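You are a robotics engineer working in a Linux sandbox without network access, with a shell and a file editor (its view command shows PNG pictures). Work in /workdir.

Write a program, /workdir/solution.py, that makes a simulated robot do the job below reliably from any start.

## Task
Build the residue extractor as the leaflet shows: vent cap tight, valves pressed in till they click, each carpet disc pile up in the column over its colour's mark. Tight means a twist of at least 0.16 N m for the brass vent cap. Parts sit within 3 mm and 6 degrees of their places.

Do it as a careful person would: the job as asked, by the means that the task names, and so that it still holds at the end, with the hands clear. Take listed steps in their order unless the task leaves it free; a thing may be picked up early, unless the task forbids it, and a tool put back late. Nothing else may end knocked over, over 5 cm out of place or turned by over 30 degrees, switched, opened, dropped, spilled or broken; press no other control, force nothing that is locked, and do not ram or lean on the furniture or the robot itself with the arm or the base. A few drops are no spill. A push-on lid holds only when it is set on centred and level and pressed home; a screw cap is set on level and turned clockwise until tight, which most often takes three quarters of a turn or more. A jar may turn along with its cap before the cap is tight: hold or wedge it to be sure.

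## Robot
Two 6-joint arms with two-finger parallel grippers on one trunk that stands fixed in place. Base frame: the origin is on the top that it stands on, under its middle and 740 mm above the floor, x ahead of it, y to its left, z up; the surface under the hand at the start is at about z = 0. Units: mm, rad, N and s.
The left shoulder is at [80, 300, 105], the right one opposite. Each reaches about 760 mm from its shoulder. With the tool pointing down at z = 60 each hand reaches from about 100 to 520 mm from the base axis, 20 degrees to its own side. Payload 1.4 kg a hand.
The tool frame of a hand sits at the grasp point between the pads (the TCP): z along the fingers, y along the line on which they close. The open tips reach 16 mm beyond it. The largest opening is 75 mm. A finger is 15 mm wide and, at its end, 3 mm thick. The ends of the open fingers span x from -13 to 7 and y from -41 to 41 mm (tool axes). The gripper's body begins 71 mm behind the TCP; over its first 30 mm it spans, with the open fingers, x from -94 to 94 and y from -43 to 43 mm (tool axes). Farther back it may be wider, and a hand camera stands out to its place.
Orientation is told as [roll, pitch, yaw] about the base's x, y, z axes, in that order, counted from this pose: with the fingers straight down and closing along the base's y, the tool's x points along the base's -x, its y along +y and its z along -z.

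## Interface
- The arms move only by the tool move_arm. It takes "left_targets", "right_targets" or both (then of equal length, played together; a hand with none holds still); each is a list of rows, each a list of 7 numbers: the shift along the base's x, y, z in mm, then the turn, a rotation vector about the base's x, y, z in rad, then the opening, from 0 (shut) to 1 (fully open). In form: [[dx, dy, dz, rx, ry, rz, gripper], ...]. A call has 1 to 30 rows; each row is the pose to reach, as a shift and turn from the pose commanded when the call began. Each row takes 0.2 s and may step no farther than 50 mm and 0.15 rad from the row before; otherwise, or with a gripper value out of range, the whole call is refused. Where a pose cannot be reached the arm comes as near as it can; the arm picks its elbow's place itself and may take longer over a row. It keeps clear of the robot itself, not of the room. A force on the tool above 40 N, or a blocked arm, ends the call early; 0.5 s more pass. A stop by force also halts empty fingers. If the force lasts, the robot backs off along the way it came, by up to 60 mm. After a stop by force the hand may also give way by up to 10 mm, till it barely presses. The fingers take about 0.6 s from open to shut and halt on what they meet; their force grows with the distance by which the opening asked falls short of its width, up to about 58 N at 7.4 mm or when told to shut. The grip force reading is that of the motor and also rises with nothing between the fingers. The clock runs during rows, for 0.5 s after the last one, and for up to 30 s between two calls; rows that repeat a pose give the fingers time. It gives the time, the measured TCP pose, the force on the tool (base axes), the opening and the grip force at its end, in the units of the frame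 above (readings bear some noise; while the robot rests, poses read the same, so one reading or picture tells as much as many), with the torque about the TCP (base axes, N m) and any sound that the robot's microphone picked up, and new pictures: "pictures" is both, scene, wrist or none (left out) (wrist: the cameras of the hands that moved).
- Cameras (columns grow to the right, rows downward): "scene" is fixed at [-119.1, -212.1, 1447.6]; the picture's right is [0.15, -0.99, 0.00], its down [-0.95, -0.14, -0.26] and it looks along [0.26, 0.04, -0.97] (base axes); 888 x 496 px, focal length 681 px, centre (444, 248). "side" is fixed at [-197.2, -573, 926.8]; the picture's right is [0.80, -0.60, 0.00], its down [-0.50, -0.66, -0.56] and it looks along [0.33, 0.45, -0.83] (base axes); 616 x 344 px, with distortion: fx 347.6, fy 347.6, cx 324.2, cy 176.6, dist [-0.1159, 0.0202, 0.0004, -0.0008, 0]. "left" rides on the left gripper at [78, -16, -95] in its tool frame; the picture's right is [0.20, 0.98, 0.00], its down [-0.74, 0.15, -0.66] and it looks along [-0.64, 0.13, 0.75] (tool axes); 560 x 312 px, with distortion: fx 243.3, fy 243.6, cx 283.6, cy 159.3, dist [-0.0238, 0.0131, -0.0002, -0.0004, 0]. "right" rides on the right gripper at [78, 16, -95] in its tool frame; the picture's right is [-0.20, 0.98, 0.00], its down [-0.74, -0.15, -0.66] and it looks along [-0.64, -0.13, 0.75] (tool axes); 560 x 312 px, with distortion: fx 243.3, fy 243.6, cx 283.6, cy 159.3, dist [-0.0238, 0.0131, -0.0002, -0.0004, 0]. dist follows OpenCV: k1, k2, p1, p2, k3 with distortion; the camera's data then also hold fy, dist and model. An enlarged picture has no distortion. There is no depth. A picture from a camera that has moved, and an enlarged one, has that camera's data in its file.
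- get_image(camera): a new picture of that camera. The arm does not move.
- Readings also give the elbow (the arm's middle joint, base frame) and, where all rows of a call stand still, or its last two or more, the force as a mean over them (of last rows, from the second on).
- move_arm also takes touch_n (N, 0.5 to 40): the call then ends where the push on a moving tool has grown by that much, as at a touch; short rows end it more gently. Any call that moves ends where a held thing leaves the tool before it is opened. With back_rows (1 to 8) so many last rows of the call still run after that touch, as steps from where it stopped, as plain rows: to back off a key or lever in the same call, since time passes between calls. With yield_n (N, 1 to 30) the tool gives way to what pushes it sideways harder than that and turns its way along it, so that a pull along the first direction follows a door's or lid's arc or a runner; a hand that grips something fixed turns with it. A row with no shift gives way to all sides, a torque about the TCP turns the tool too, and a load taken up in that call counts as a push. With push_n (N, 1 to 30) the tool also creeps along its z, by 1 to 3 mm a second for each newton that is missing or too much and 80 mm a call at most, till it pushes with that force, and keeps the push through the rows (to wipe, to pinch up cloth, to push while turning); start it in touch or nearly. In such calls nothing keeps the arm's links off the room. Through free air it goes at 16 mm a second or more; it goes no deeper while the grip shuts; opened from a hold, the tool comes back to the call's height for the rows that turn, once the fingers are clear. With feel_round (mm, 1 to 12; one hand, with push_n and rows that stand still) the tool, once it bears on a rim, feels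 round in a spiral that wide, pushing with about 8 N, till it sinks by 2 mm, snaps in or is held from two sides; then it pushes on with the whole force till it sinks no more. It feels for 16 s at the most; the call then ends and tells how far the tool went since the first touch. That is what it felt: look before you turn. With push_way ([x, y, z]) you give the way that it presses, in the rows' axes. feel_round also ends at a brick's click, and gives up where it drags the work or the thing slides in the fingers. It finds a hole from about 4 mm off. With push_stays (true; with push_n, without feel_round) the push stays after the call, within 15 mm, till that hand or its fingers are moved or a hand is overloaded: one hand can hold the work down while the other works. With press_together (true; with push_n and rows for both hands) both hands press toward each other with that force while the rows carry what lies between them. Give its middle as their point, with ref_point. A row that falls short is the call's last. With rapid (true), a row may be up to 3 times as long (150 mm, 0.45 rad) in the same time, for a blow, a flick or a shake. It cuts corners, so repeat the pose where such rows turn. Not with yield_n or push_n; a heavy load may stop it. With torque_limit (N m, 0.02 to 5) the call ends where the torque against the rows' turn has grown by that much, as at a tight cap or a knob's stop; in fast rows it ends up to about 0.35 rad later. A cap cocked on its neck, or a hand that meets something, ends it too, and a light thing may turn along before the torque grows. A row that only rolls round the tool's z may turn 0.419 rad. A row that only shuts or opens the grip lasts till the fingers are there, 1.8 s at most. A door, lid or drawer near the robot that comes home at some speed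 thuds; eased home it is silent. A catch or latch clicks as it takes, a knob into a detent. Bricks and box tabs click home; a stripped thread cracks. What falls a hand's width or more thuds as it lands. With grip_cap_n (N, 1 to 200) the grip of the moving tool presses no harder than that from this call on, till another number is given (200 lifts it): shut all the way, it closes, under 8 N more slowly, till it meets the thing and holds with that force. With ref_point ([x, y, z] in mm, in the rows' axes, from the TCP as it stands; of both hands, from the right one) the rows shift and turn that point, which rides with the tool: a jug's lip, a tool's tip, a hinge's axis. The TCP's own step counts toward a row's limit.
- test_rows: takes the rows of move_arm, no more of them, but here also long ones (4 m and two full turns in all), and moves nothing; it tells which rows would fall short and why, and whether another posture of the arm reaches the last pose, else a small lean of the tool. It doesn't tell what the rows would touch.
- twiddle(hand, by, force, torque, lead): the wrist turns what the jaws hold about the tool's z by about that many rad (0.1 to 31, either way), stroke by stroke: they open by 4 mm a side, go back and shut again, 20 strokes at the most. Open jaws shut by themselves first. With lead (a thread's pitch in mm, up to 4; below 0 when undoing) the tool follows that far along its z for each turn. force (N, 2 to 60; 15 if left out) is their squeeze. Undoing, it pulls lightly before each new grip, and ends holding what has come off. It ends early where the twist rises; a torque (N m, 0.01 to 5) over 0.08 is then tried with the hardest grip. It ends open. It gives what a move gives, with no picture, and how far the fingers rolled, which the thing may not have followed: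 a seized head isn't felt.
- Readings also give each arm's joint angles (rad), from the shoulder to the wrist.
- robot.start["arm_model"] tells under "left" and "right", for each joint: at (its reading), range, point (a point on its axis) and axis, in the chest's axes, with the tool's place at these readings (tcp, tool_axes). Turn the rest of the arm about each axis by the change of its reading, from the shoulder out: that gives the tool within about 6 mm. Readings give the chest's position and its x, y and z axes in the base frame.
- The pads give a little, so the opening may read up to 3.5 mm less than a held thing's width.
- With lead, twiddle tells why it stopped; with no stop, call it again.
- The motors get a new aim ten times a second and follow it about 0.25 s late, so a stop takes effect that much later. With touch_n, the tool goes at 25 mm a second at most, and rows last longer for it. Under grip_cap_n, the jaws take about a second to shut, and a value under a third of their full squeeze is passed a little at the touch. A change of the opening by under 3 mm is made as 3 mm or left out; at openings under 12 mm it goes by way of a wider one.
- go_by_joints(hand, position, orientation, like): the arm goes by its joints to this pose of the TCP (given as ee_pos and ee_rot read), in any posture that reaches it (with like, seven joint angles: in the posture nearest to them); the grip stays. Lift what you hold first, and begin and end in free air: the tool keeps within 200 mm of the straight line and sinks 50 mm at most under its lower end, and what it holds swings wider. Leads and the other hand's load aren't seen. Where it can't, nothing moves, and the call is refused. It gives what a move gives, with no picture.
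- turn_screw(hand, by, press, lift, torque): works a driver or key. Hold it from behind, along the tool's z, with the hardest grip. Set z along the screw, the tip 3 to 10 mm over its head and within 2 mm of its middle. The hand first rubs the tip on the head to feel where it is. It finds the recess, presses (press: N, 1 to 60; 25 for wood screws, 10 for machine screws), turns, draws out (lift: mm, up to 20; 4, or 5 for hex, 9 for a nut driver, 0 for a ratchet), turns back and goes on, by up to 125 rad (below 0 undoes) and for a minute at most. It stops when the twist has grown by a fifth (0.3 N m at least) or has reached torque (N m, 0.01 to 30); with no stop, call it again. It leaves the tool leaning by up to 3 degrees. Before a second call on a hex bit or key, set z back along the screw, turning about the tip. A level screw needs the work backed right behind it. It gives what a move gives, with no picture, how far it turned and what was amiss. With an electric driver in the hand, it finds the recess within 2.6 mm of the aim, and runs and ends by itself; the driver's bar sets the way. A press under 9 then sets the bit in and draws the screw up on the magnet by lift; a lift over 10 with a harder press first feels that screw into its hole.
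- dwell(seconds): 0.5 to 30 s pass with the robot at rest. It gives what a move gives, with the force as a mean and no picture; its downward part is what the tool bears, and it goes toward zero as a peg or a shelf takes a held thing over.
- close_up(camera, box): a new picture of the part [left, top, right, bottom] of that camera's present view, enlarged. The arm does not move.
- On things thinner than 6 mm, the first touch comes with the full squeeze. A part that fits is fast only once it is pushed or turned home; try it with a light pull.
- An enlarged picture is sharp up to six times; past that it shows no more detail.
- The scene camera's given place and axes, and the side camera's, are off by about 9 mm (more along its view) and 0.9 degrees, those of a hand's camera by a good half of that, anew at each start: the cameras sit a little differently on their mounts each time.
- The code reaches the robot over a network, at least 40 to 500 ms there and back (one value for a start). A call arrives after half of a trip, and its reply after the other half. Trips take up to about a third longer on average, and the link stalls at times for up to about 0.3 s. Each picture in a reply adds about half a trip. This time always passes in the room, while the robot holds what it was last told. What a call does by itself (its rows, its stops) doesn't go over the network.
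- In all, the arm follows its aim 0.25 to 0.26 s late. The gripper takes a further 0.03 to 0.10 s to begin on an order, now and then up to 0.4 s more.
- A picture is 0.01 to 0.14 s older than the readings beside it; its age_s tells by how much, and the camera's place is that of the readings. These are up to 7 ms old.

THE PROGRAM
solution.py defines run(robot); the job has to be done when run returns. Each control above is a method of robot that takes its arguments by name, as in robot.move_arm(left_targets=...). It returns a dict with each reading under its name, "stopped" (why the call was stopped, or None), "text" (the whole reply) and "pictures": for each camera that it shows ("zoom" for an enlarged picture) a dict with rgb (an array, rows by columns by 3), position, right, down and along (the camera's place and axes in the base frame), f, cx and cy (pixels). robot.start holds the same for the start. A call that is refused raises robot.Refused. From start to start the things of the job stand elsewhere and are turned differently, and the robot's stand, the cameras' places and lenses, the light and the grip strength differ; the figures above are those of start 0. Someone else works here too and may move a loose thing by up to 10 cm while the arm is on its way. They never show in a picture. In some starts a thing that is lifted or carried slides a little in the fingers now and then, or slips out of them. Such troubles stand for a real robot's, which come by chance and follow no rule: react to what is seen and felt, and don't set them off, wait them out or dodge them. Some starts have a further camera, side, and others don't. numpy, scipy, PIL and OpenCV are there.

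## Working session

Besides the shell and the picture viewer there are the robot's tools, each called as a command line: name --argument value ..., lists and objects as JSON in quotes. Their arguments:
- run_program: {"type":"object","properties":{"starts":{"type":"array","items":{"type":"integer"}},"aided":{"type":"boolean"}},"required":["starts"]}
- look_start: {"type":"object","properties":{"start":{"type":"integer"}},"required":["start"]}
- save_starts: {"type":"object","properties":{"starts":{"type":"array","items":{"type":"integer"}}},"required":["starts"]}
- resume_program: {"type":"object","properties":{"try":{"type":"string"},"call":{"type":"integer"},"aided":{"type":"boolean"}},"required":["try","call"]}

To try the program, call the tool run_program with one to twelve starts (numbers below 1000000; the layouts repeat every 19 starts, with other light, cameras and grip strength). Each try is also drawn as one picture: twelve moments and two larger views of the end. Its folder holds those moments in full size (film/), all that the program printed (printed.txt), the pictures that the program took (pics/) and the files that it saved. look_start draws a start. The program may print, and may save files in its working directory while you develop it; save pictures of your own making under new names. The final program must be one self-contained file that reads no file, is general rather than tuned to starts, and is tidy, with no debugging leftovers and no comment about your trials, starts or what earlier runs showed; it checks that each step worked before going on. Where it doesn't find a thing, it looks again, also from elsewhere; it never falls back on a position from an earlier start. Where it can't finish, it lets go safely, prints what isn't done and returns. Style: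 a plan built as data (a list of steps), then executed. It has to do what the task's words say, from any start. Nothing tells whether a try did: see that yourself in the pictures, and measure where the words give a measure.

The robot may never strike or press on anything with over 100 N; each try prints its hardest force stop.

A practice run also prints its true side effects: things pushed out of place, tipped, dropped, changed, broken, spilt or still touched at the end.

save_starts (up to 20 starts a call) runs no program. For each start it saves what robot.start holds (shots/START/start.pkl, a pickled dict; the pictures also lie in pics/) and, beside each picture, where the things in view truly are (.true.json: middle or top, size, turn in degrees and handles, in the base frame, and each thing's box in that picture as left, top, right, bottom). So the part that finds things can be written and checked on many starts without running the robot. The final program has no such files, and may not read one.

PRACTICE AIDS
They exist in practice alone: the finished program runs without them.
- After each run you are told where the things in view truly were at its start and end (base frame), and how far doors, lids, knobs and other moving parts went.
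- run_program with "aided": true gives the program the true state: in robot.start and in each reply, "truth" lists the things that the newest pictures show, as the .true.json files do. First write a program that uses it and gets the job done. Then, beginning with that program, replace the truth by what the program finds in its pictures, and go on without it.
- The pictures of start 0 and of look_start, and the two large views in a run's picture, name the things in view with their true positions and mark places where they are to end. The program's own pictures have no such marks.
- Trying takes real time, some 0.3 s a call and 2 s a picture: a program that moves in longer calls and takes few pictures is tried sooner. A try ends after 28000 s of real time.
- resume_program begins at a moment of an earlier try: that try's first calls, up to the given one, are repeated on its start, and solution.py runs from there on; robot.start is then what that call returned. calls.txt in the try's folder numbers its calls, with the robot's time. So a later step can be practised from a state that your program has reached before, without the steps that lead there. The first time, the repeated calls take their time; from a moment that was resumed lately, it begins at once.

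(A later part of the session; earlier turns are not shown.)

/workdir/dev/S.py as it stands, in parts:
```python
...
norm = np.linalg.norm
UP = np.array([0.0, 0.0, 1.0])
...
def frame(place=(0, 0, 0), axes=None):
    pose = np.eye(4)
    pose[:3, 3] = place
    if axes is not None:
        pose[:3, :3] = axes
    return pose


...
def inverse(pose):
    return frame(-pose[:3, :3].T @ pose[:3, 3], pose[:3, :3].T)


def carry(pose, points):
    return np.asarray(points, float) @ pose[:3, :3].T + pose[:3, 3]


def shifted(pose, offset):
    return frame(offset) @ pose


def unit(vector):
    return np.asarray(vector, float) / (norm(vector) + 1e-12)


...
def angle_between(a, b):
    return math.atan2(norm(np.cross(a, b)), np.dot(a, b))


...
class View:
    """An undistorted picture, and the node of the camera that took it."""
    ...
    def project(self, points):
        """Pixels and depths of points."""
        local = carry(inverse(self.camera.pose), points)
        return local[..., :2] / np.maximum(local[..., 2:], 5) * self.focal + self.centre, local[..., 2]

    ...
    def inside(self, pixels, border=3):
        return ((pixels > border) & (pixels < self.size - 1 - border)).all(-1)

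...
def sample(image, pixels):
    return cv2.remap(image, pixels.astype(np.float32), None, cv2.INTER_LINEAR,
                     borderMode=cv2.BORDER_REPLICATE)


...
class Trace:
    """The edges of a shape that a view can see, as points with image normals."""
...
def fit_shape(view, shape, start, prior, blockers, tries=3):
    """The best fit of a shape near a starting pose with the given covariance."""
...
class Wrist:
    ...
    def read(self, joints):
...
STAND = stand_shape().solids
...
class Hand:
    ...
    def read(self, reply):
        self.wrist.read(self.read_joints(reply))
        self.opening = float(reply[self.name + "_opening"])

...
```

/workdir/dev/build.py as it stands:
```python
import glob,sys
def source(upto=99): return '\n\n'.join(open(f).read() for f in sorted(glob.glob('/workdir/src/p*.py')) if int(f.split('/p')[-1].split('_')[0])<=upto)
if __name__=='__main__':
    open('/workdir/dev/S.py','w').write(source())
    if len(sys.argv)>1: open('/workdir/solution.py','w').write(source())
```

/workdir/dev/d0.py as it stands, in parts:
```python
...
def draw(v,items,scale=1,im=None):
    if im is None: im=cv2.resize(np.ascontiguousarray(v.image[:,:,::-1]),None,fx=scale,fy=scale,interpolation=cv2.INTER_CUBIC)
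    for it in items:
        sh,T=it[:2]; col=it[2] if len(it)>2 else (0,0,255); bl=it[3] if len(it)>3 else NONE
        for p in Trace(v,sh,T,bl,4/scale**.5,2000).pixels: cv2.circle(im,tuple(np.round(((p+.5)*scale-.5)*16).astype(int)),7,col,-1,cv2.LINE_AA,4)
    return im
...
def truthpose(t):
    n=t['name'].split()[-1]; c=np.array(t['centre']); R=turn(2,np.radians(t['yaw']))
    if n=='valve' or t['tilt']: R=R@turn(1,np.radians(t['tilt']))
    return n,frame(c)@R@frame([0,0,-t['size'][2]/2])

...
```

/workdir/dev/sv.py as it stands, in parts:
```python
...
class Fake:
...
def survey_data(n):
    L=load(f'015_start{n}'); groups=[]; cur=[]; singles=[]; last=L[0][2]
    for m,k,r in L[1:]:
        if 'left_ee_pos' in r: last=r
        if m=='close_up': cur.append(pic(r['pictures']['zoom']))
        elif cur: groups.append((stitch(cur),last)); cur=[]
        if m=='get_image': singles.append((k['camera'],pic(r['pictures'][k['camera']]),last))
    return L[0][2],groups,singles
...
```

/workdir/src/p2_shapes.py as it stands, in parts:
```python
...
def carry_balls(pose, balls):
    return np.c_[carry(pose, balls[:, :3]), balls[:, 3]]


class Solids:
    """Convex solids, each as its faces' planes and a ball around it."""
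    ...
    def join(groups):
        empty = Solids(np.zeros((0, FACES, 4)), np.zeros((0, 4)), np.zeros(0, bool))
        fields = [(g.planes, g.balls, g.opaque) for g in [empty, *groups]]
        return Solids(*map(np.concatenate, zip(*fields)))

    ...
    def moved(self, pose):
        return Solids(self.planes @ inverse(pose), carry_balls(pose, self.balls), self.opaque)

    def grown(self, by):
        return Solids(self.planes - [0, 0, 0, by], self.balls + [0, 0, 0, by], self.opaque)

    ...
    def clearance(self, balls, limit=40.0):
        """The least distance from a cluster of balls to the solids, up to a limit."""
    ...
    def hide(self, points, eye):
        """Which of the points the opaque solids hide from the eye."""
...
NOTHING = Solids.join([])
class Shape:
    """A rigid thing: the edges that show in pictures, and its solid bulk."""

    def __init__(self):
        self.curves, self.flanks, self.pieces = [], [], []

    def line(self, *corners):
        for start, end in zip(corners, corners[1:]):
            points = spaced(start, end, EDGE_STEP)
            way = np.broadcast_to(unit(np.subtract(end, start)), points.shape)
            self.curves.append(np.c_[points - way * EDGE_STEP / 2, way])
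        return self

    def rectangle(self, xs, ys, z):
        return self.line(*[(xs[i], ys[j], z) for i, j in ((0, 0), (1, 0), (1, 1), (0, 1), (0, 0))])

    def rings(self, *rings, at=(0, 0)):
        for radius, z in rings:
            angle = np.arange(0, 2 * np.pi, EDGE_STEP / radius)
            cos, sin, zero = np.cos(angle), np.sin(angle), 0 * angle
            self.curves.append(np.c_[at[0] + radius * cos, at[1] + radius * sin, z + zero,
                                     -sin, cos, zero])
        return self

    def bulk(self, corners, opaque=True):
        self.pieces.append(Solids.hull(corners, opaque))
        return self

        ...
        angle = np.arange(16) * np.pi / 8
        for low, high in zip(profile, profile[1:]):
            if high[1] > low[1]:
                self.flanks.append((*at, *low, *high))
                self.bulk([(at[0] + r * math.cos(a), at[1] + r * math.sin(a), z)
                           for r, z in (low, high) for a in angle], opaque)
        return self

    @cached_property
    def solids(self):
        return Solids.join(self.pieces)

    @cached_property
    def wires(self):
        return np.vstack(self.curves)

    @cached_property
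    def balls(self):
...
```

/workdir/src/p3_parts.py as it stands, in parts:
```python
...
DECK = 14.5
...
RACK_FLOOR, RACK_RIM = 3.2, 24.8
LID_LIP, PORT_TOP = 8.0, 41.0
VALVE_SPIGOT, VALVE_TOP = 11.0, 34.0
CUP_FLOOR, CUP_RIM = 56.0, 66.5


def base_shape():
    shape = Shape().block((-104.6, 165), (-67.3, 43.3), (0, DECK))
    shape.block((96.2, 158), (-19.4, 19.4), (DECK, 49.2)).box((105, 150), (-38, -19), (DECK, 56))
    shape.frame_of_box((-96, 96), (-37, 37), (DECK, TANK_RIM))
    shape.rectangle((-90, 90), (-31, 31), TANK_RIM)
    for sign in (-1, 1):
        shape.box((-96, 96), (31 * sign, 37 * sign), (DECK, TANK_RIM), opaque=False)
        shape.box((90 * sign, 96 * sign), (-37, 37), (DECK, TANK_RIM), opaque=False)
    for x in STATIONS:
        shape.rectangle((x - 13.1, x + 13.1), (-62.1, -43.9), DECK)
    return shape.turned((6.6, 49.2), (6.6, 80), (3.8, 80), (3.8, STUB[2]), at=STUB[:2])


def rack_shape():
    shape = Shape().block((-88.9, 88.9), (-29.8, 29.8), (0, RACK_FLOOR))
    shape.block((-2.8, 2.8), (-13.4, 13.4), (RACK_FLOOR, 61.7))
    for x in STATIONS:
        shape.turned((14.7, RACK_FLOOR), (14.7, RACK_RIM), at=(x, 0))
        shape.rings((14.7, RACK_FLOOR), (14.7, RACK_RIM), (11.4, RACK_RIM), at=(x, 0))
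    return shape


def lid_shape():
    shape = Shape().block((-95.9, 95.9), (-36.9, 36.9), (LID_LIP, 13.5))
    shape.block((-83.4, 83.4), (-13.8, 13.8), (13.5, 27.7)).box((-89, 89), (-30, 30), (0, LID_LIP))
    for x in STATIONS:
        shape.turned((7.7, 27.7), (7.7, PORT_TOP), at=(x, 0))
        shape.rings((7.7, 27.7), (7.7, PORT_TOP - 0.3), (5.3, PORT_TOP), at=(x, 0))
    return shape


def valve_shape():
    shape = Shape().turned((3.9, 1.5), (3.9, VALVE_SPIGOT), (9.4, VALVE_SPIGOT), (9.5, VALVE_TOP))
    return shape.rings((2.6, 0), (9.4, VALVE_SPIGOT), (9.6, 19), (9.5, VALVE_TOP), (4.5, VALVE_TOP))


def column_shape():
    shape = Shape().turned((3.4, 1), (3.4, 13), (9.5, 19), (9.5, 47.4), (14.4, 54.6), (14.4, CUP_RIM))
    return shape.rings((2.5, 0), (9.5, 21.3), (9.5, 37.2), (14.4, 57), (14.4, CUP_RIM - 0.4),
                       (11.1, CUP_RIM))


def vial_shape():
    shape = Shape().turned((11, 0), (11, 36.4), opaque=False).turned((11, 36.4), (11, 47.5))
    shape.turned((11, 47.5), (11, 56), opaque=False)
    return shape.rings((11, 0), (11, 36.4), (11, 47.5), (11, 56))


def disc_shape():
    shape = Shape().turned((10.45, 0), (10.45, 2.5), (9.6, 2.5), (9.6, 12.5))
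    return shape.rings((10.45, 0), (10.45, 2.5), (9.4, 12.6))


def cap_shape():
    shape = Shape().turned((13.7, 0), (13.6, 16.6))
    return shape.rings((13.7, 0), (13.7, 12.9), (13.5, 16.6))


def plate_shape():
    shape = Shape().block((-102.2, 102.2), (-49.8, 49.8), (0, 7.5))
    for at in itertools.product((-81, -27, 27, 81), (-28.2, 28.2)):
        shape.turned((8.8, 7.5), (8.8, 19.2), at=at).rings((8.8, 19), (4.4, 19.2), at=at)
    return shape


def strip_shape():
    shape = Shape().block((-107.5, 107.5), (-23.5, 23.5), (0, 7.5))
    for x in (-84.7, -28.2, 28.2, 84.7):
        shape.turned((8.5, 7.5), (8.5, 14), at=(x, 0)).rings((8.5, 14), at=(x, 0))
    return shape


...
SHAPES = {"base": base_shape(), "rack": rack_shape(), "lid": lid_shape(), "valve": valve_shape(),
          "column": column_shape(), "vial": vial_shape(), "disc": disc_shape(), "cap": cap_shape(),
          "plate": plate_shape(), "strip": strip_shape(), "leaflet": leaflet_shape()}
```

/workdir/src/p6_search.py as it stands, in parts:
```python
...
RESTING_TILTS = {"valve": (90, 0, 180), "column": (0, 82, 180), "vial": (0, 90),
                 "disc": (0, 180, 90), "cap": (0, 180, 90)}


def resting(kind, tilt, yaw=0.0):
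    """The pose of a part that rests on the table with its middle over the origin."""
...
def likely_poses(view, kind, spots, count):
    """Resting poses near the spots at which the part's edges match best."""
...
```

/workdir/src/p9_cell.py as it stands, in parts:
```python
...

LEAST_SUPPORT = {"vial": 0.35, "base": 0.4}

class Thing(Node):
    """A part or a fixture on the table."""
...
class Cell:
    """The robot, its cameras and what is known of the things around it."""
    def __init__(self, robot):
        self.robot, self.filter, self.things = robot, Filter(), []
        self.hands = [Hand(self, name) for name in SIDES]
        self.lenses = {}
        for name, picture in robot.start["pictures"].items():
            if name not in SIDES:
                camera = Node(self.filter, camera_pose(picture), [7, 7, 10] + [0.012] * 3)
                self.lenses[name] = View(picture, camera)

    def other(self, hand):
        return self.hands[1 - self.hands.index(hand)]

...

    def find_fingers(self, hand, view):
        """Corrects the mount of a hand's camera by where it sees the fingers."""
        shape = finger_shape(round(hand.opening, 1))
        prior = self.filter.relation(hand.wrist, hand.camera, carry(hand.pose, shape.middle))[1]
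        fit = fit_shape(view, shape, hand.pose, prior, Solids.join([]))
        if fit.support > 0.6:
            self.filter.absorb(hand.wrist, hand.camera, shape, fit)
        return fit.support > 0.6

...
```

```bash
cd /workdir; python - <<'E'
s=open('src/p2_shapes.py').read()
s=s.replace('''    """A rigid thing: the edges that show in pictures, and its solid bulk."""

    def __init__(self):
        self.curves, self.flanks, self.pieces = [], [], []
''','''    """A rigid thing: the edges and colours that show in pictures, and its solid bulk."""

    def __init__(self):
        self.curves, self.flanks, self.pieces, self.patches = [], [], [], []
''')
s=s.replace('''    @cached_property
    def solids(self):''','''    def round_patch(self, tints, *rings, facing=0):
        """A coloured band of rings (radius, z) that faces up (1), down (-1) or outward."""
        ways = [np.array([math.cos(a), math.sin(a), 0]) for a in np.arange(0, 2 * np.pi, 0.25)]
        spots = [np.r_[way * r + UP * z, UP * facing if facing else way] for r, z in rings for way in ways]
        self.patches.append((np.array(spots), tints))
        return self

    def flat_patch(self, tints, xs, ys, z):
        spots = [(x, y, z, *UP) for x in np.linspace(*xs, 7) for y in np.linspace(*ys, 5)]
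        self.patches.append((np.array(spots), tints))
        return self

    @cached_property
    def solids(self):''')
open('src/p2_shapes.py','w').write(s)

s=open('src/p3_parts.py').read()
s=s.replace('''CUP_FLOOR, CUP_RIM = 56.0, 66.5
''','''CUP_FLOOR, CUP_RIM = 56.0, 66.5

TINTS = {"blue": (0.58, 0.66, 1), "yellow": (1, 0.81, 0.38), "red": (1, 0.48, 0.46), "green": (0.75, 1, 0.71),
         "teal": (0.4, 0.98, 1), "tan": (1, 0.86, 0.65), "orange": (1, 0.46, 0.2), "grey": (1, 1, 1)}
PILES = ("blue", "yellow", "red", "green")
NEUTRAL = ("white", "grey", "dark")
''')
s=s.replace('''        shape.rectangle((x - 13.1, x + 13.1), (-62.1, -43.9), DECK)
''','''        shape.rectangle((x - 13.1, x + 13.1), (-62.1, -43.9), DECK)
        shape.flat_patch(PILES, (x - 9, x + 9), (-59, -48), DECK)
''')
s=s.replace('''(11.4, RACK_RIM), at=(x, 0))
    return shape
''','''(11.4, RACK_RIM), at=(x, 0))
    return shape.flat_patch(("orange", "red"), (-82, 82), (-24, 24), RACK_FLOOR)
''')
s=s.replace('''(5.3, PORT_TOP), at=(x, 0))
    return shape
''','''(5.3, PORT_TOP), at=(x, 0))
    return shape.flat_patch(("white",), (-90, 90), (-31, 31), 13.5)
''')
s=s.replace('''    return shape.rings((2.6, 0), (9.4''','''    shape.round_patch(("teal",), (9.5, 15), (9.5, 22), (9.5, 29))
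    shape.round_patch(("teal",), (7, VALVE_TOP), facing=1).round_patch(("teal",), (7, VALVE_SPIGOT), facing=-1)
    return shape.rings((2.6, 0), (9.4''')
s=s.replace('''    return shape.rings((2.5, 0), (9.5, 21.3)''','''    shape.round_patch(("tan",), (9.5, 26), (9.5, 33)).round_patch(NEUTRAL, (14.4, 59), (14.4, 63))
    shape.round_patch(("white", "grey"), (12.8, CUP_RIM), facing=1)
    return shape.rings((2.5, 0), (9.5, 21.3)''')
s=s.replace('''    return shape.rings((11, 0), (11, 36.4)''','''    shape.round_patch(NEUTRAL, (11, 12), (11, 24), (11, 42)).round_patch(NEUTRAL, (4, 56), (8, 56), facing=1)
    return shape.rings((11, 0), (11, 36.4)''')
s=s.replace('''    return shape.rings((10.45, 0)''','''    shape.round_patch(PILES, (3, 12.5), (6.5, 12.5), facing=1)
    shape.round_patch(PILES + ("tan", "dark"), (9.6, 6), (9.6, 9.5))
    shape.round_patch(("tan",), (3, 0), (7, 0), facing=-1)
    return shape.rings((10.45, 0)''')
s=s.replace('''    return shape.rings((13.7, 0)''','''    brass = ("yellow", "tan", "orange")
    shape.round_patch(brass, (6, 16.6), (11, 16.6), facing=1).round_patch(brass, (13.7, 4), (13.7, 10))
    shape.round_patch(brass, (9, 0), (12, 0), facing=-1)
    return shape.rings((13.7, 0)''')
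s=s.replace('''(4.4, 19.2), at=at)
    return shape
''','''(4.4, 19.2), at=at)
    return shape.flat_patch(("dark",), (-95, 95), (-12, 12), 7.5)
''')
s=s.replace('''.rings((8.5, 14), at=(x, 0))
    return shape
''','''.rings((8.5, 14), at=(x, 0))
    return shape.flat_patch(("dark", "grey"), (-100, 100), (-17, 17), 7.5)
''')
open('src/p3_parts.py','w').write(s)

s=open('src/p6_search.py').read()
s+='''

def chroma(colour):
    return np.asarray(colour, float) / np.mean(colour)


def tint_of(colour):
    """The name of a colour that is given relative to the table around it."""
    name = min(TINTS, key=lambda name: norm(chroma(colour) - chroma(TINTS[name])))
    if name == "grey":
        return "white" if colour.mean() > 1.08 else "dark" if colour.mean() < 0.75 else "grey"
    return name


def colours_at(view, points, blockers):
    """The colours of those of the points that the view can see."""
    pixels, depths = view.project(points)
    seen = view.inside(pixels) & (depths > 20) & ~blockers.hide(points, view.eye)
    return sample(view.smooth, pixels[None])[0][seen] + 1.0


def table_white(view, blockers):
    """The colour cast of a camera, from the greyest spots of the table ahead."""
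    colours = colours_at(view, SPOTS[norm(SPOTS - [300, 0, 0], axis=1) < 420], blockers)
    colours = np.vstack([np.ones(3), colours / colours.mean(1, keepdims=True)])
    return np.median(colours[np.argsort(colours.std(1))[:len(colours) * 2 // 3 + 1]], axis=0)


def patch_colours(view, shape, pose, blockers):
    """The colour of each patch of a shape; None where too little of it shows."""
    blockers = Solids.join([blockers, shape.solids.moved(pose).grown(-0.5)])
    angles = np.arange(0, 2 * np.pi, 0.15)
    around = np.c_[np.cos(angles), np.sin(angles), 0 * angles] * (shape.radius + 12)
    table = colours_at(view, around + carry(pose, shape.middle) * [1, 1, 0], blockers)
    light = view.camera.white * (np.median(table.mean(1)) if len(table) > 4 else np.median(view.smooth[::8, ::8]))
    found = []
    for spots, _ in shape.patches:
        points, normals = carry(pose, spots[:, :3]), spots[:, 3:] @ pose[:3, :3].T
        facing = normals @ unit(view.eye - points.mean(0)) > 0.4
        colours = colours_at(view, points[facing], blockers) if facing.any() else []
        found.append(np.median(colours, axis=0) / light if len(colours) >= 8 else None)
    return found


def has_its_colours(view, shape, pose, blockers):
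    colours = patch_colours(view, shape, pose, blockers)
    return all(colour is None or tint_of(colour) in tints for colour, (_, tints) in zip(colours, shape.patches))
'''
s=s.replace('''                 "disc": (0, 180, 90), "cap": (0, 180, 90)}
''','''                 "disc": (0, 180, 90), "cap": (0, 180, 90)}
SPOTS = np.array([(x, y, 0.0) for x in range(-20, 800, 20) for y in range(-940, 760, 20)
                  if math.hypot(x - 60, abs(y) - 300) < 720])
''')
open('src/p6_search.py','w').write(s)

s=open('src/p9_cell.py').read()
s=s.replace('''                self.lenses[name] = View(picture, camera)
''','''                self.lenses[name] = View(picture, camera)
        for lens in [*self.lenses.values(), *(hand.lens for hand in self.hands)]:
            lens.camera.white = table_white(lens, self.blockers(lens, None))
''')
s=s.replace('''    def find_fingers(''','''    def footing(self, kind, pose, eye):
        """A resting pose raised onto whatever flat thing lies under it, and its sigmas."""
        shape, sigmas = SHAPES[kind], [4, 4, 0.25, 0.012, 0.012, 0.1]
        if kind not in RESTING_TILTS:
            return pose, [5, 5, 0.15, 0.002, 0.002, 0.05]
        centre = carry(pose, shape.middle)
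        flats = Solids.join([thing.solids for thing in self.things if thing.kind in FLATS])
        apart = flats.clearance(np.array([[*centre[:2], 0.1, 0]]))
        if apart < 0:
            pose = shifted(pose, (eye - centre) * 7.5 / (eye - centre)[2])
        if apart < (14 if abs(pose[2, 2]) > 0.9 else shape.radius):
            sigmas = [4, 4, 3.5, 0.22, 0.22, 0.15]
        return pose, sigmas

    def sightings(self, view, kinds, spots):
        """Things of these kinds that show near the spots: merit, kind, pose in the camera's frame."""
        blockers, found = self.blockers(view, None), []
        pixels, depths = view.project(spots)
        spots = spots[view.inside(pixels, -15) & (depths > 50) & (depths < view.focal / 0.3)]
        for kind in kinds if len(spots) else ():
            shape, tried = SHAPES[kind], 0
            for value, pose in sorted(likely_poses(view, kind, spots, 6), key=lambda item: -item[0]):
                if value < 0.22 or tried >= 10:
                    break
                pose, sigmas = self.footing(kind, pose, view.eye)
                centre = carry(pose, shape.middle)
                if (norm(spots[:, :2] - centre[:2], axis=1).min() > 30 or self.is_taken(shape, pose)
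                        or not has_its_colours(view, shape, pose, blockers)):
                    continue
                tried += 1
                prior = np.diag(np.square(np.add(sigmas, [0, 0, 0.04 * shape.radius, 0.01, 0.01, 0])))
                fit = fit_shape(view, shape, pose, prior, blockers, 1)
                whole = Trace(view, shape, fit.pose, NOTHING, cropped=False)
                merit = fit.merit * min(1.0, 0.3 + fit.count / max(len(whole), 40))
                if merit > LEAST_SUPPORT.get(kind, 0.45) and has_its_colours(view, shape, fit.pose, blockers):
                    found.append((merit, kind, inverse(view.camera.pose) @ fit.pose, sigmas, view))
        return found

    def is_taken(self, shape, pose):
        """Whether a shape at this pose would stand inside something else."""
        balls = carry_balls(pose, shape.balls)
        solids = Solids.join([STAND] + [thing.solids for thing in self.things])
        middle = carry(pose, shape.middle)
        return solids.clearance(np.c_[(balls[:, :3] + middle) / 2, balls[:, 3]]) < -1.5

    def missing(self):
        kinds = [thing.kind for thing in self.things]
        return [kind for kind, count in STOCK.items() if kinds.count(kind) < count]

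    def adopt(self, sightings):
        """Takes the most convincing sightings for the things that are missing."""
        for merit, kind, seen, sigmas, view in sorted(sightings, key=lambda item: -item[0]):
            pose = view.camera.pose @ seen
            if kind in self.missing() and not self.is_taken(SHAPES[kind], pose):
                self.things.append(Thing(self.filter, kind, pose, sigmas))
                self.things[-1].merit = merit

    def find_fingers(''')
s=s.replace('''LEAST_SUPPORT =''','''STOCK = {"base": 1, "leaflet": 1, "rack": 1, "lid": 1, "plate": 1, "strip": 1,
         "cap": 1, "valve": 4, "column": 4, "disc": 4, "vial": 4}
FLATS = ("plate", "strip")
LEAST_SUPPORT =''')
open('src/p9_cell.py','w').write(s)
E
cd dev; python build.py; cat > t32.py <<'E'
from sv import *
import sys
def crops(p,w=888,h=496,ov=110):
    H,W=p['rgb'].shape[:2]
    for y in range(0,H-ov,h-ov):
        for x in range(0,W-ov,w-ov):
            x0,y0=min(x,W-w),min(y,H-h); yield {**p,'rgb':p['rgb'][y0:y0+h,x0:x0+w],'cx':p['cx']-x0,'cy':p['cy']-y0}
for n in map(int,sys.argv[1:]):
    st,g,s=survey_data(n); c=Cell(Fake(st)); cam=c.lenses['scene'].camera; print('=====',n,cam.white)
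    for gi in (0,1):
        for h in c.hands: h.read(g[gi][1])
        t0=time.time(); v=View([x for x in s if x[0]=='scene'][gi][1],cam)
        f=c.sightings(v,[k for k in c.missing() if k not in RESTING_TILTS],SPOTS); c.adopt(f); t1=time.time()
        for p in crops(g[gi][0]): f+=c.sightings(View(p,cam),[k for k in c.missing() if k in RESTING_TILTS],SPOTS)
        c.adopt(f); print(gi,f'{t1-t0:.0f}s {time.time()-t1:.0f}s missing',c.missing())
        for k in STOCK:
            if any(x[1]==k for x in f): print('   ',k,[round(t.merit,2) for t in c.things if t.kind==k],'rest',[(round(m,2),*carry(cam.pose@p,SHAPES[k].middle)[:2].round().astype(int).tolist()) for m,kk,p,_,_ in sorted(f,key=lambda x:-x[0]) if kk==k and not c.is_taken(SHAPES[k],cam.pose@p)][:3])
    off=np.median([min((t.centre-tt['centre'] for t in c.things if t.kind==tt['name'].split()[-1]),key=norm,default=np.zeros(3)) for tt in st['truth']],0)
    for tt in st['truth']:
        k,p=truthpose(tt); t=min((t for t in c.things if t.kind==k),key=lambda t:norm(t.centre-tt['centre']),default=None)
        if t is None or norm(t.centre-off-tt['centre'])>14 or angle_between(t.pose[:3,2],p[:3,2])>.25: print('  BAD',tt['name'],tt['centre'],tt['tilt'],t and ((t.centre-off-tt['centre']).round(),round(np.degrees(angle_between(t.pose[:3,2],p[:3,2])))))
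    v=View(g[0][0],cam); cv2.imwrite(f'/workdir/v/b{n}.png',draw(v,[(t.shape,t.pose) for t in c.things],.7))
E
python t32.py 1 2 3 4 5 > o1.txt & python t32.py 6 7 8 9 10 > o2.txt; wait; cat o1.txt o2.txt
```

```text
===== 1 [1.05 1.01 0.94]
0 8s 100s missing []
    base [0.73] rest []
    leaflet [0.86] rest [(0.86, 547, -174)]
    rack [0.65] rest []
    lid [0.67] rest []
    plate [0.46] rest []
    strip [0.8] rest [(0.5, 370, -114), (0.46, 319, 192)]
    cap [0.6] rest [(0.49, 160, -598), (0.48, 160, -598)]
    valve [0.68, 0.64, 0.64, 0.6] rest [(0.5, 75, -475), (0.5, 75, -475), (0.5, 75, -475)]
    column [0.65, 0.65, 0.65, 0.59] rest [(0.57, 734, -386), (0.57, 784, -394), (0.57, 749, 84)]
    disc [0.73, 0.68, 0.6, 0.59] rest [(0.48, 396, -365), (0.48, 162, -602), (0.46, 162, -603)]
    vial [0.58, 0.54, 0.52, 0.52] rest [(0.43, 208, -381), (0.41, 395, -380), (0.41, 395, -379)]
1 0s 0s missing []
  BAD filter column [379.0, 254.0, 42.0] 0 (array([-91., 102.,  -8.]), 1)
===== 2 [1.09 1.02 0.89]
0 7s 80s missing ['rack', 'lid', 'strip', 'disc']
    base [0.67] rest [(0.43, -24, 307), (0.43, -24, 388)]
    leaflet [0.91] rest [(0.91, 506, -320), (0.86, 554, -334), (0.85, 246, -723)]
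    rack [] rest []
    plate [0.61] rest []
    strip [] rest []
    cap [0.73] rest []
    valve [0.67, 0.66, 0.61, 0.58] rest [(0.48, 287, 572), (0.48, 287, 572)]
    column [0.82, 0.76, 0.75, 0.68] rest []
    disc [0.69, 0.57, 0.48] rest []
    vial [0.69, 0.64, 0.55, 0.51] rest [(0.43, 683, 72), (0.43, 663, 72), (0.43, 650, 71)]
1 3s 10s missing ['rack', 'disc']
    lid [0.74] rest []
    strip [0.63] rest []
  BAD orange vial rack [410.0, -238.0, 31.0] 0 None
  BAD collecting vial [122.0, -234.0, 28.0] 0 (array([ 65., -76.,   0.]), 2)
  BAD yellow carpet disc [362.0, -465.0, 7.0] 0 (array([203., -46.,  -0.]), 0)
  BAD red carpet disc [487.0, -557.0, 7.0] 0 (array([78., 46., -0.]), 0)
  BAD green carpet disc [446.0, -417.0, 7.0] 0 (array([119., -94.,  -0.]), 0)
  BAD teal flow valve [199.0, -72.0, 11.0] 96 (array([  1., -72.,  -1.]), 72)
===== 3 [1.1  1.02 0.88]
0 8s 76s missing ['column']
    base [0.71] rest []
    leaflet [0.81] rest [(0.81, 705, -620), (0.79, 525, -161), (0.78, 525, -161)]
    rack [0.75] rest []
    lid [0.77] rest []
    plate [0.58] rest []
    strip [0.58] rest [(0.46, 295, -131)]
    cap [0.77] rest [(0.74, 494, 182), (0.74, 494, 182), (0.68, 494, 182)]
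    valve [0.66, 0.64, 0.63, 0.59] rest [(0.57, 451, -26), (0.56, 451, -26), (0.56, 450, -35)]
    column [0.79, 0.78, 0.76] rest []
    disc [0.8, 0.8, 0.77, 0.71] rest [(0.61, 249, -418), (0.61, 250, -418), (0.58, 213, -417)]
    vial [0.93, 0.77, 0.62, 0.61] rest [(0.5, 442, -138), (0.5, 442, -138), (0.46, 530, -175)]
1 0s 16s missing []
    column [0.79, 0.78, 0.76, 0.52] rest []
  BAD collecting vial [444.0, -122.0, 28.0] 0 (array([-320.,  -18.,    0.]), 2)
  BAD filter column [212.0, 118.0, 42.0] 0 (array([ 27., 153.,  -9.]), 1)
===== 4 [1.06 1.01 0.93]
0 7s 85s missing ['column']
    base [0.61] rest []
    leaflet [0.84] rest [(0.84, 578, -257), (0.72, 528, -270), (0.61, 543, -381)]
    rack [0.65] rest []
    lid [0.78] rest []
    plate [0.62] rest []
    strip [0.5] rest []
    cap [0.74] rest [(0.6, 193, 515), (0.6, 193, 515), (0.56, 110, -136)]
    valve [0.66, 0.61, 0.58, 0.56] rest []
    column [0.88, 0.75, 0.63] rest []
    disc [0.73, 0.68, 0.66, 0.59] rest [(0.54, 198, 522), (0.47, 237, -547), (0.45, 191, 506)]
    vial [0.67, 0.63, 0.53, 0.41] rest [(0.4, 128, -384), (0.39, 170, -448), (0.39, 170, -447)]
1 0s 19s missing []
    column [0.88, 0.75, 0.63, 0.47] rest []
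  BAD collecting vial [135.0, -487.0, 28.0] 0 (array([  5., 192.,   0.]), 1)
  BAD filter column [93.0, -140.0, 11.0] 83 (array([ 78., 147.,  -3.]), 11)
  BAD red carpet disc [235.0, -702.0, 7.0] 0 (array([214.,  24.,  -0.]), 0)
  BAD filter column [176.0, 7.0, 11.0] 83 (array([-5., -0., -3.]), 57)
  BAD teal flow valve [135.0, -57.0, 10.0] 90 (array([-5., -1., -0.]), 89)
===== 5 [1.1  1.01 0.89]
0 6s 91s missing []
    base [0.82] rest []
    leaflet [0.77] rest [(0.77, 564, -47), (0.5, 742, 449), (0.5, 743, 480)]
    rack [0.78] rest []
    lid [0.64] rest []
    plate [0.56] rest []
    strip [0.69] rest [(0.55, 380, -60)]
    cap [0.8] rest []
    valve [0.64, 0.62, 0.6, 0.53] rest [(0.48, 116, 552)]
    column [0.81, 0.8, 0.78, 0.78] rest []
    disc [0.88, 0.84, 0.84, 0.81] rest [(0.58, 294, -313), (0.57, 549, -143), (0.54, 549, -116)]
    vial [0.66, 0.65, 0.57, 0.47] rest [(0.45, 373, -222), (0.44, 373, -222), (0.41, 358, 216)]
1 0s 0s missing []
  BAD collecting vial [348.0, -218.0, 28.0] 0 (array([-189.,   50.,    1.]), 1)
===== 6 [1.05 1.01 0.94]
0 8s 82s missing ['valve']
    base [0.66] rest []
    leaflet [0.85] rest [(0.85, 534, -175), (0.77, 479, -184), (0.72, 480, -178)]
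    rack [0.61] rest []
    lid [0.76] rest []
    plate [0.7] rest []
    strip [0.52] rest []
    cap [0.77] rest []
    valve [0.66, 0.62, 0.61] rest []
    column [0.9, 0.86, 0.86, 0.75] rest [(0.54, 97, -680), (0.54, 97, -680), (0.54, 97, -680)]
    disc [0.76, 0.72, 0.67, 0.66] rest [(0.57, 133, -831), (0.5, 152, 193), (0.48, 194, 100)]
    vial [0.66, 0.65, 0.51, 0.49] rest [(0.49, 461, -445), (0.48, 461, -445), (0.39, 165, 187)]
1 0s 18s missing ['valve']
  BAD collecting vial [462.0, -440.0, 28.0] 0 (array([-36.,  90.,   1.]), 0)
===== 7 [1.12 0.99 0.89]
0 7s 78s missing ['base', 'valve', 'disc']
    leaflet [0.62] rest [(0.62, 573, -437), (0.59, 752, 364), (0.48, -42, 580)]
    rack [0.66] rest []
    lid [0.7] rest []
    plate [0.58] rest []
    strip [0.54] rest []
    cap [0.72] rest []
    valve [0.6] rest []
    column [0.68, 0.68, 0.66, 0.66] rest []
    disc [0.49, 0.46] rest []
    vial [0.57, 0.57, 0.48, 0.47] rest [(0.45, 700, 183), (0.45, 613, 50), (0.45, 705, 300)]
1 2s 30s missing ['base']
    valve [0.6, 0.53, 0.51, 0.5] rest []
    disc [0.49, 0.46, 0.63, 0.56] rest [(0.56, 524, 336), (0.56, 524, 336), (0.55, 335, -405)]
  BAD collecting vial [133.0, -193.0, 28.0] 0 (array([ 323., -159.,    0.]), 1)
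  BAD filter column [466.0, 276.0, 34.0] 0 (array([ 9., 12.,  0.]), 1)
  BAD collecting vial [184.0, -95.0, 28.0] 0 (array([ 272., -257.,    0.]), 1)
  BAD filter column [370.0, 344.0, 34.0] 0 (array([ 8., 17., -0.]), 1)
  BAD yellow carpet disc [313.0, -424.0, 7.0] 0 (array([-41., 136.,  -1.]), 0)
  BAD filter column [155.0, 352.0, 34.0] 0 (array([ 3., 20.,  0.]), 1)
  BAD red carpet disc [224.0, -366.0, 11.0] 33 (array([48., 78., -5.]), 33)
  BAD collecting vial [466.0, -406.0, 28.0] 0 (array([-12., -12.,   0.]), 1)
  BAD filter column [210.0, 374.0, 34.0] 0 (array([-52.,  -2.,   0.]), 1)
  BAD teal flow valve [573.0, 314.0, 10.0] 90 (array([12., 12., -0.]), 1)
===== 8 [1.   1.01 0.99]
0 8s 103s missing ['base']
    leaflet [0.52] rest [(0.52, 343, -530), (0.5, 457, -530), (0.47, 219, -531)]
    rack [0.65] rest []
    lid [0.61] rest []
    plate [0.49] rest []
    strip [0.72] rest [(0.49, 305, -165), (0.45, 264, -165)]
    cap [0.66] rest [(0.59, 134, -193), (0.59, 134, -193), (0.56, 134, -194)]
    valve [0.7, 0.58, 0.51, 0.5] rest [(0.49, 365, 248), (0.49, 364, 248), (0.45, 365, 248)]
    column [0.66, 0.61, 0.58, 0.56] rest []
    disc [0.75, 0.64, 0.62, 0.61] rest [(0.59, 554, -296), (0.54, 504, -226), (0.52, 511, -326)]
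    vial [0.68, 0.55, 0.47, 0.46] rest [(0.46, 561, -292), (0.46, 240, -325), (0.45, 561, -292)]
1 2s 0s missing ['base']
  BAD collecting vial [133.0, 16.0, 28.0] 0 (array([ 236., -206.,    0.]), 1)
  BAD blue carpet disc [409.0, -479.0, 7.0] 0 (array([-282.,  181.,   -0.]), 1)
  BAD collecting vial [540.0, -438.0, 28.0] 0 (array([ 26., 172., -16.]), 90)
  BAD red carpet disc [162.0, -401.0, 7.0] 0 (array([-35., 103.,  -0.]), 1)
  BAD collecting vial [248.0, -326.0, 28.0] 0 (array([121., 136.,   0.]), 1)
===== 9 [1.12 0.99 0.89]
0 8s 88s missing ['disc']
    base [0.6] rest []
    leaflet [0.86] rest [(0.86, 528, -123), (0.65, 479, -120), (0.65, 480, -132)]
    rack [0.66] rest []
    lid [0.75] rest []
    plate [0.62] rest []
    strip [0.65] rest [(0.54, 281, -137), (0.54, 260, -420), (0.52, 260, -421)]
    cap [0.8] rest [(0.51, 429, 59), (0.46, 398, 63)]
    valve [0.69, 0.68, 0.65, 0.62] rest []
    column [0.73, 0.71, 0.71, 0.61] rest []
    disc [0.69, 0.66, 0.49] rest []
    vial [0.67, 0.5, 0.48, 0.38] rest [(0.37, 308, 572)]
1 0s 11s missing ['disc']
  BAD collecting vial [121.0, -482.0, 28.0] 0 (array([165., 146.,   0.]), 3)
  BAD blue carpet disc [388.0, -386.0, 10.0] 25 (array([-59.,  11.,  -3.]), 25)
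  BAD yellow carpet disc [329.0, -371.0, 11.0] 33 (array([-0., -4., -4.]), 33)
===== 10 [1.07 1.02 0.91]
0 7s 74s missing []
    base [0.74] rest []
    leaflet [0.81] rest [(0.81, 531, -198), (0.47, 719, -593)]
    rack [0.69] rest []
    lid [0.62] rest []
    plate [0.54] rest []
    strip [0.71] rest [(0.46, 456, -400)]
    cap [0.76] rest [(0.52, 160, -548), (0.52, 160, -548)]
    valve [0.7, 0.67, 0.63, 0.54] rest []
    column [0.76, 0.75, 0.75, 0.74] rest []
    disc [0.88, 0.79, 0.76, 0.75] rest []
    vial [0.65, 0.54, 0.4, 0.39] rest [(0.37, 290, -500), (0.36, 290, -500), (0.36, 290, -500)]
1 0s 0s missing []
  BAD collecting vial [84.0, -559.0, 28.0] 0 (array([-55., -41., -16.]), 90)
  BAD collecting vial [124.0, -131.0, 11.0] 90 (array([13., 29., 17.]), 89)
```

```bash
cd /workdir/dev; python - <<E
import cv2,numpy as np
ims=[cv2.imread(f'/workdir/v/b{n}.png') for n in (2,4,7,8)]
def f(i): 
    k=min(1000/i.shape[1],620/i.shape[0]); j=cv2.resize(i,None,fx=k,fy=k,interpolation=cv2.INTER_AREA); o=np.zeros((620,1000,3),np.uint8); o[:j.shape[0],:j.shape[1]]=j; return o
cv2.imwrite('/workdir/v/a.png',np.vstack([np.hstack([f(i) for i in ims[k:k+2]]) for k in (0,2)]))
E
```

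```text
(no output)
```

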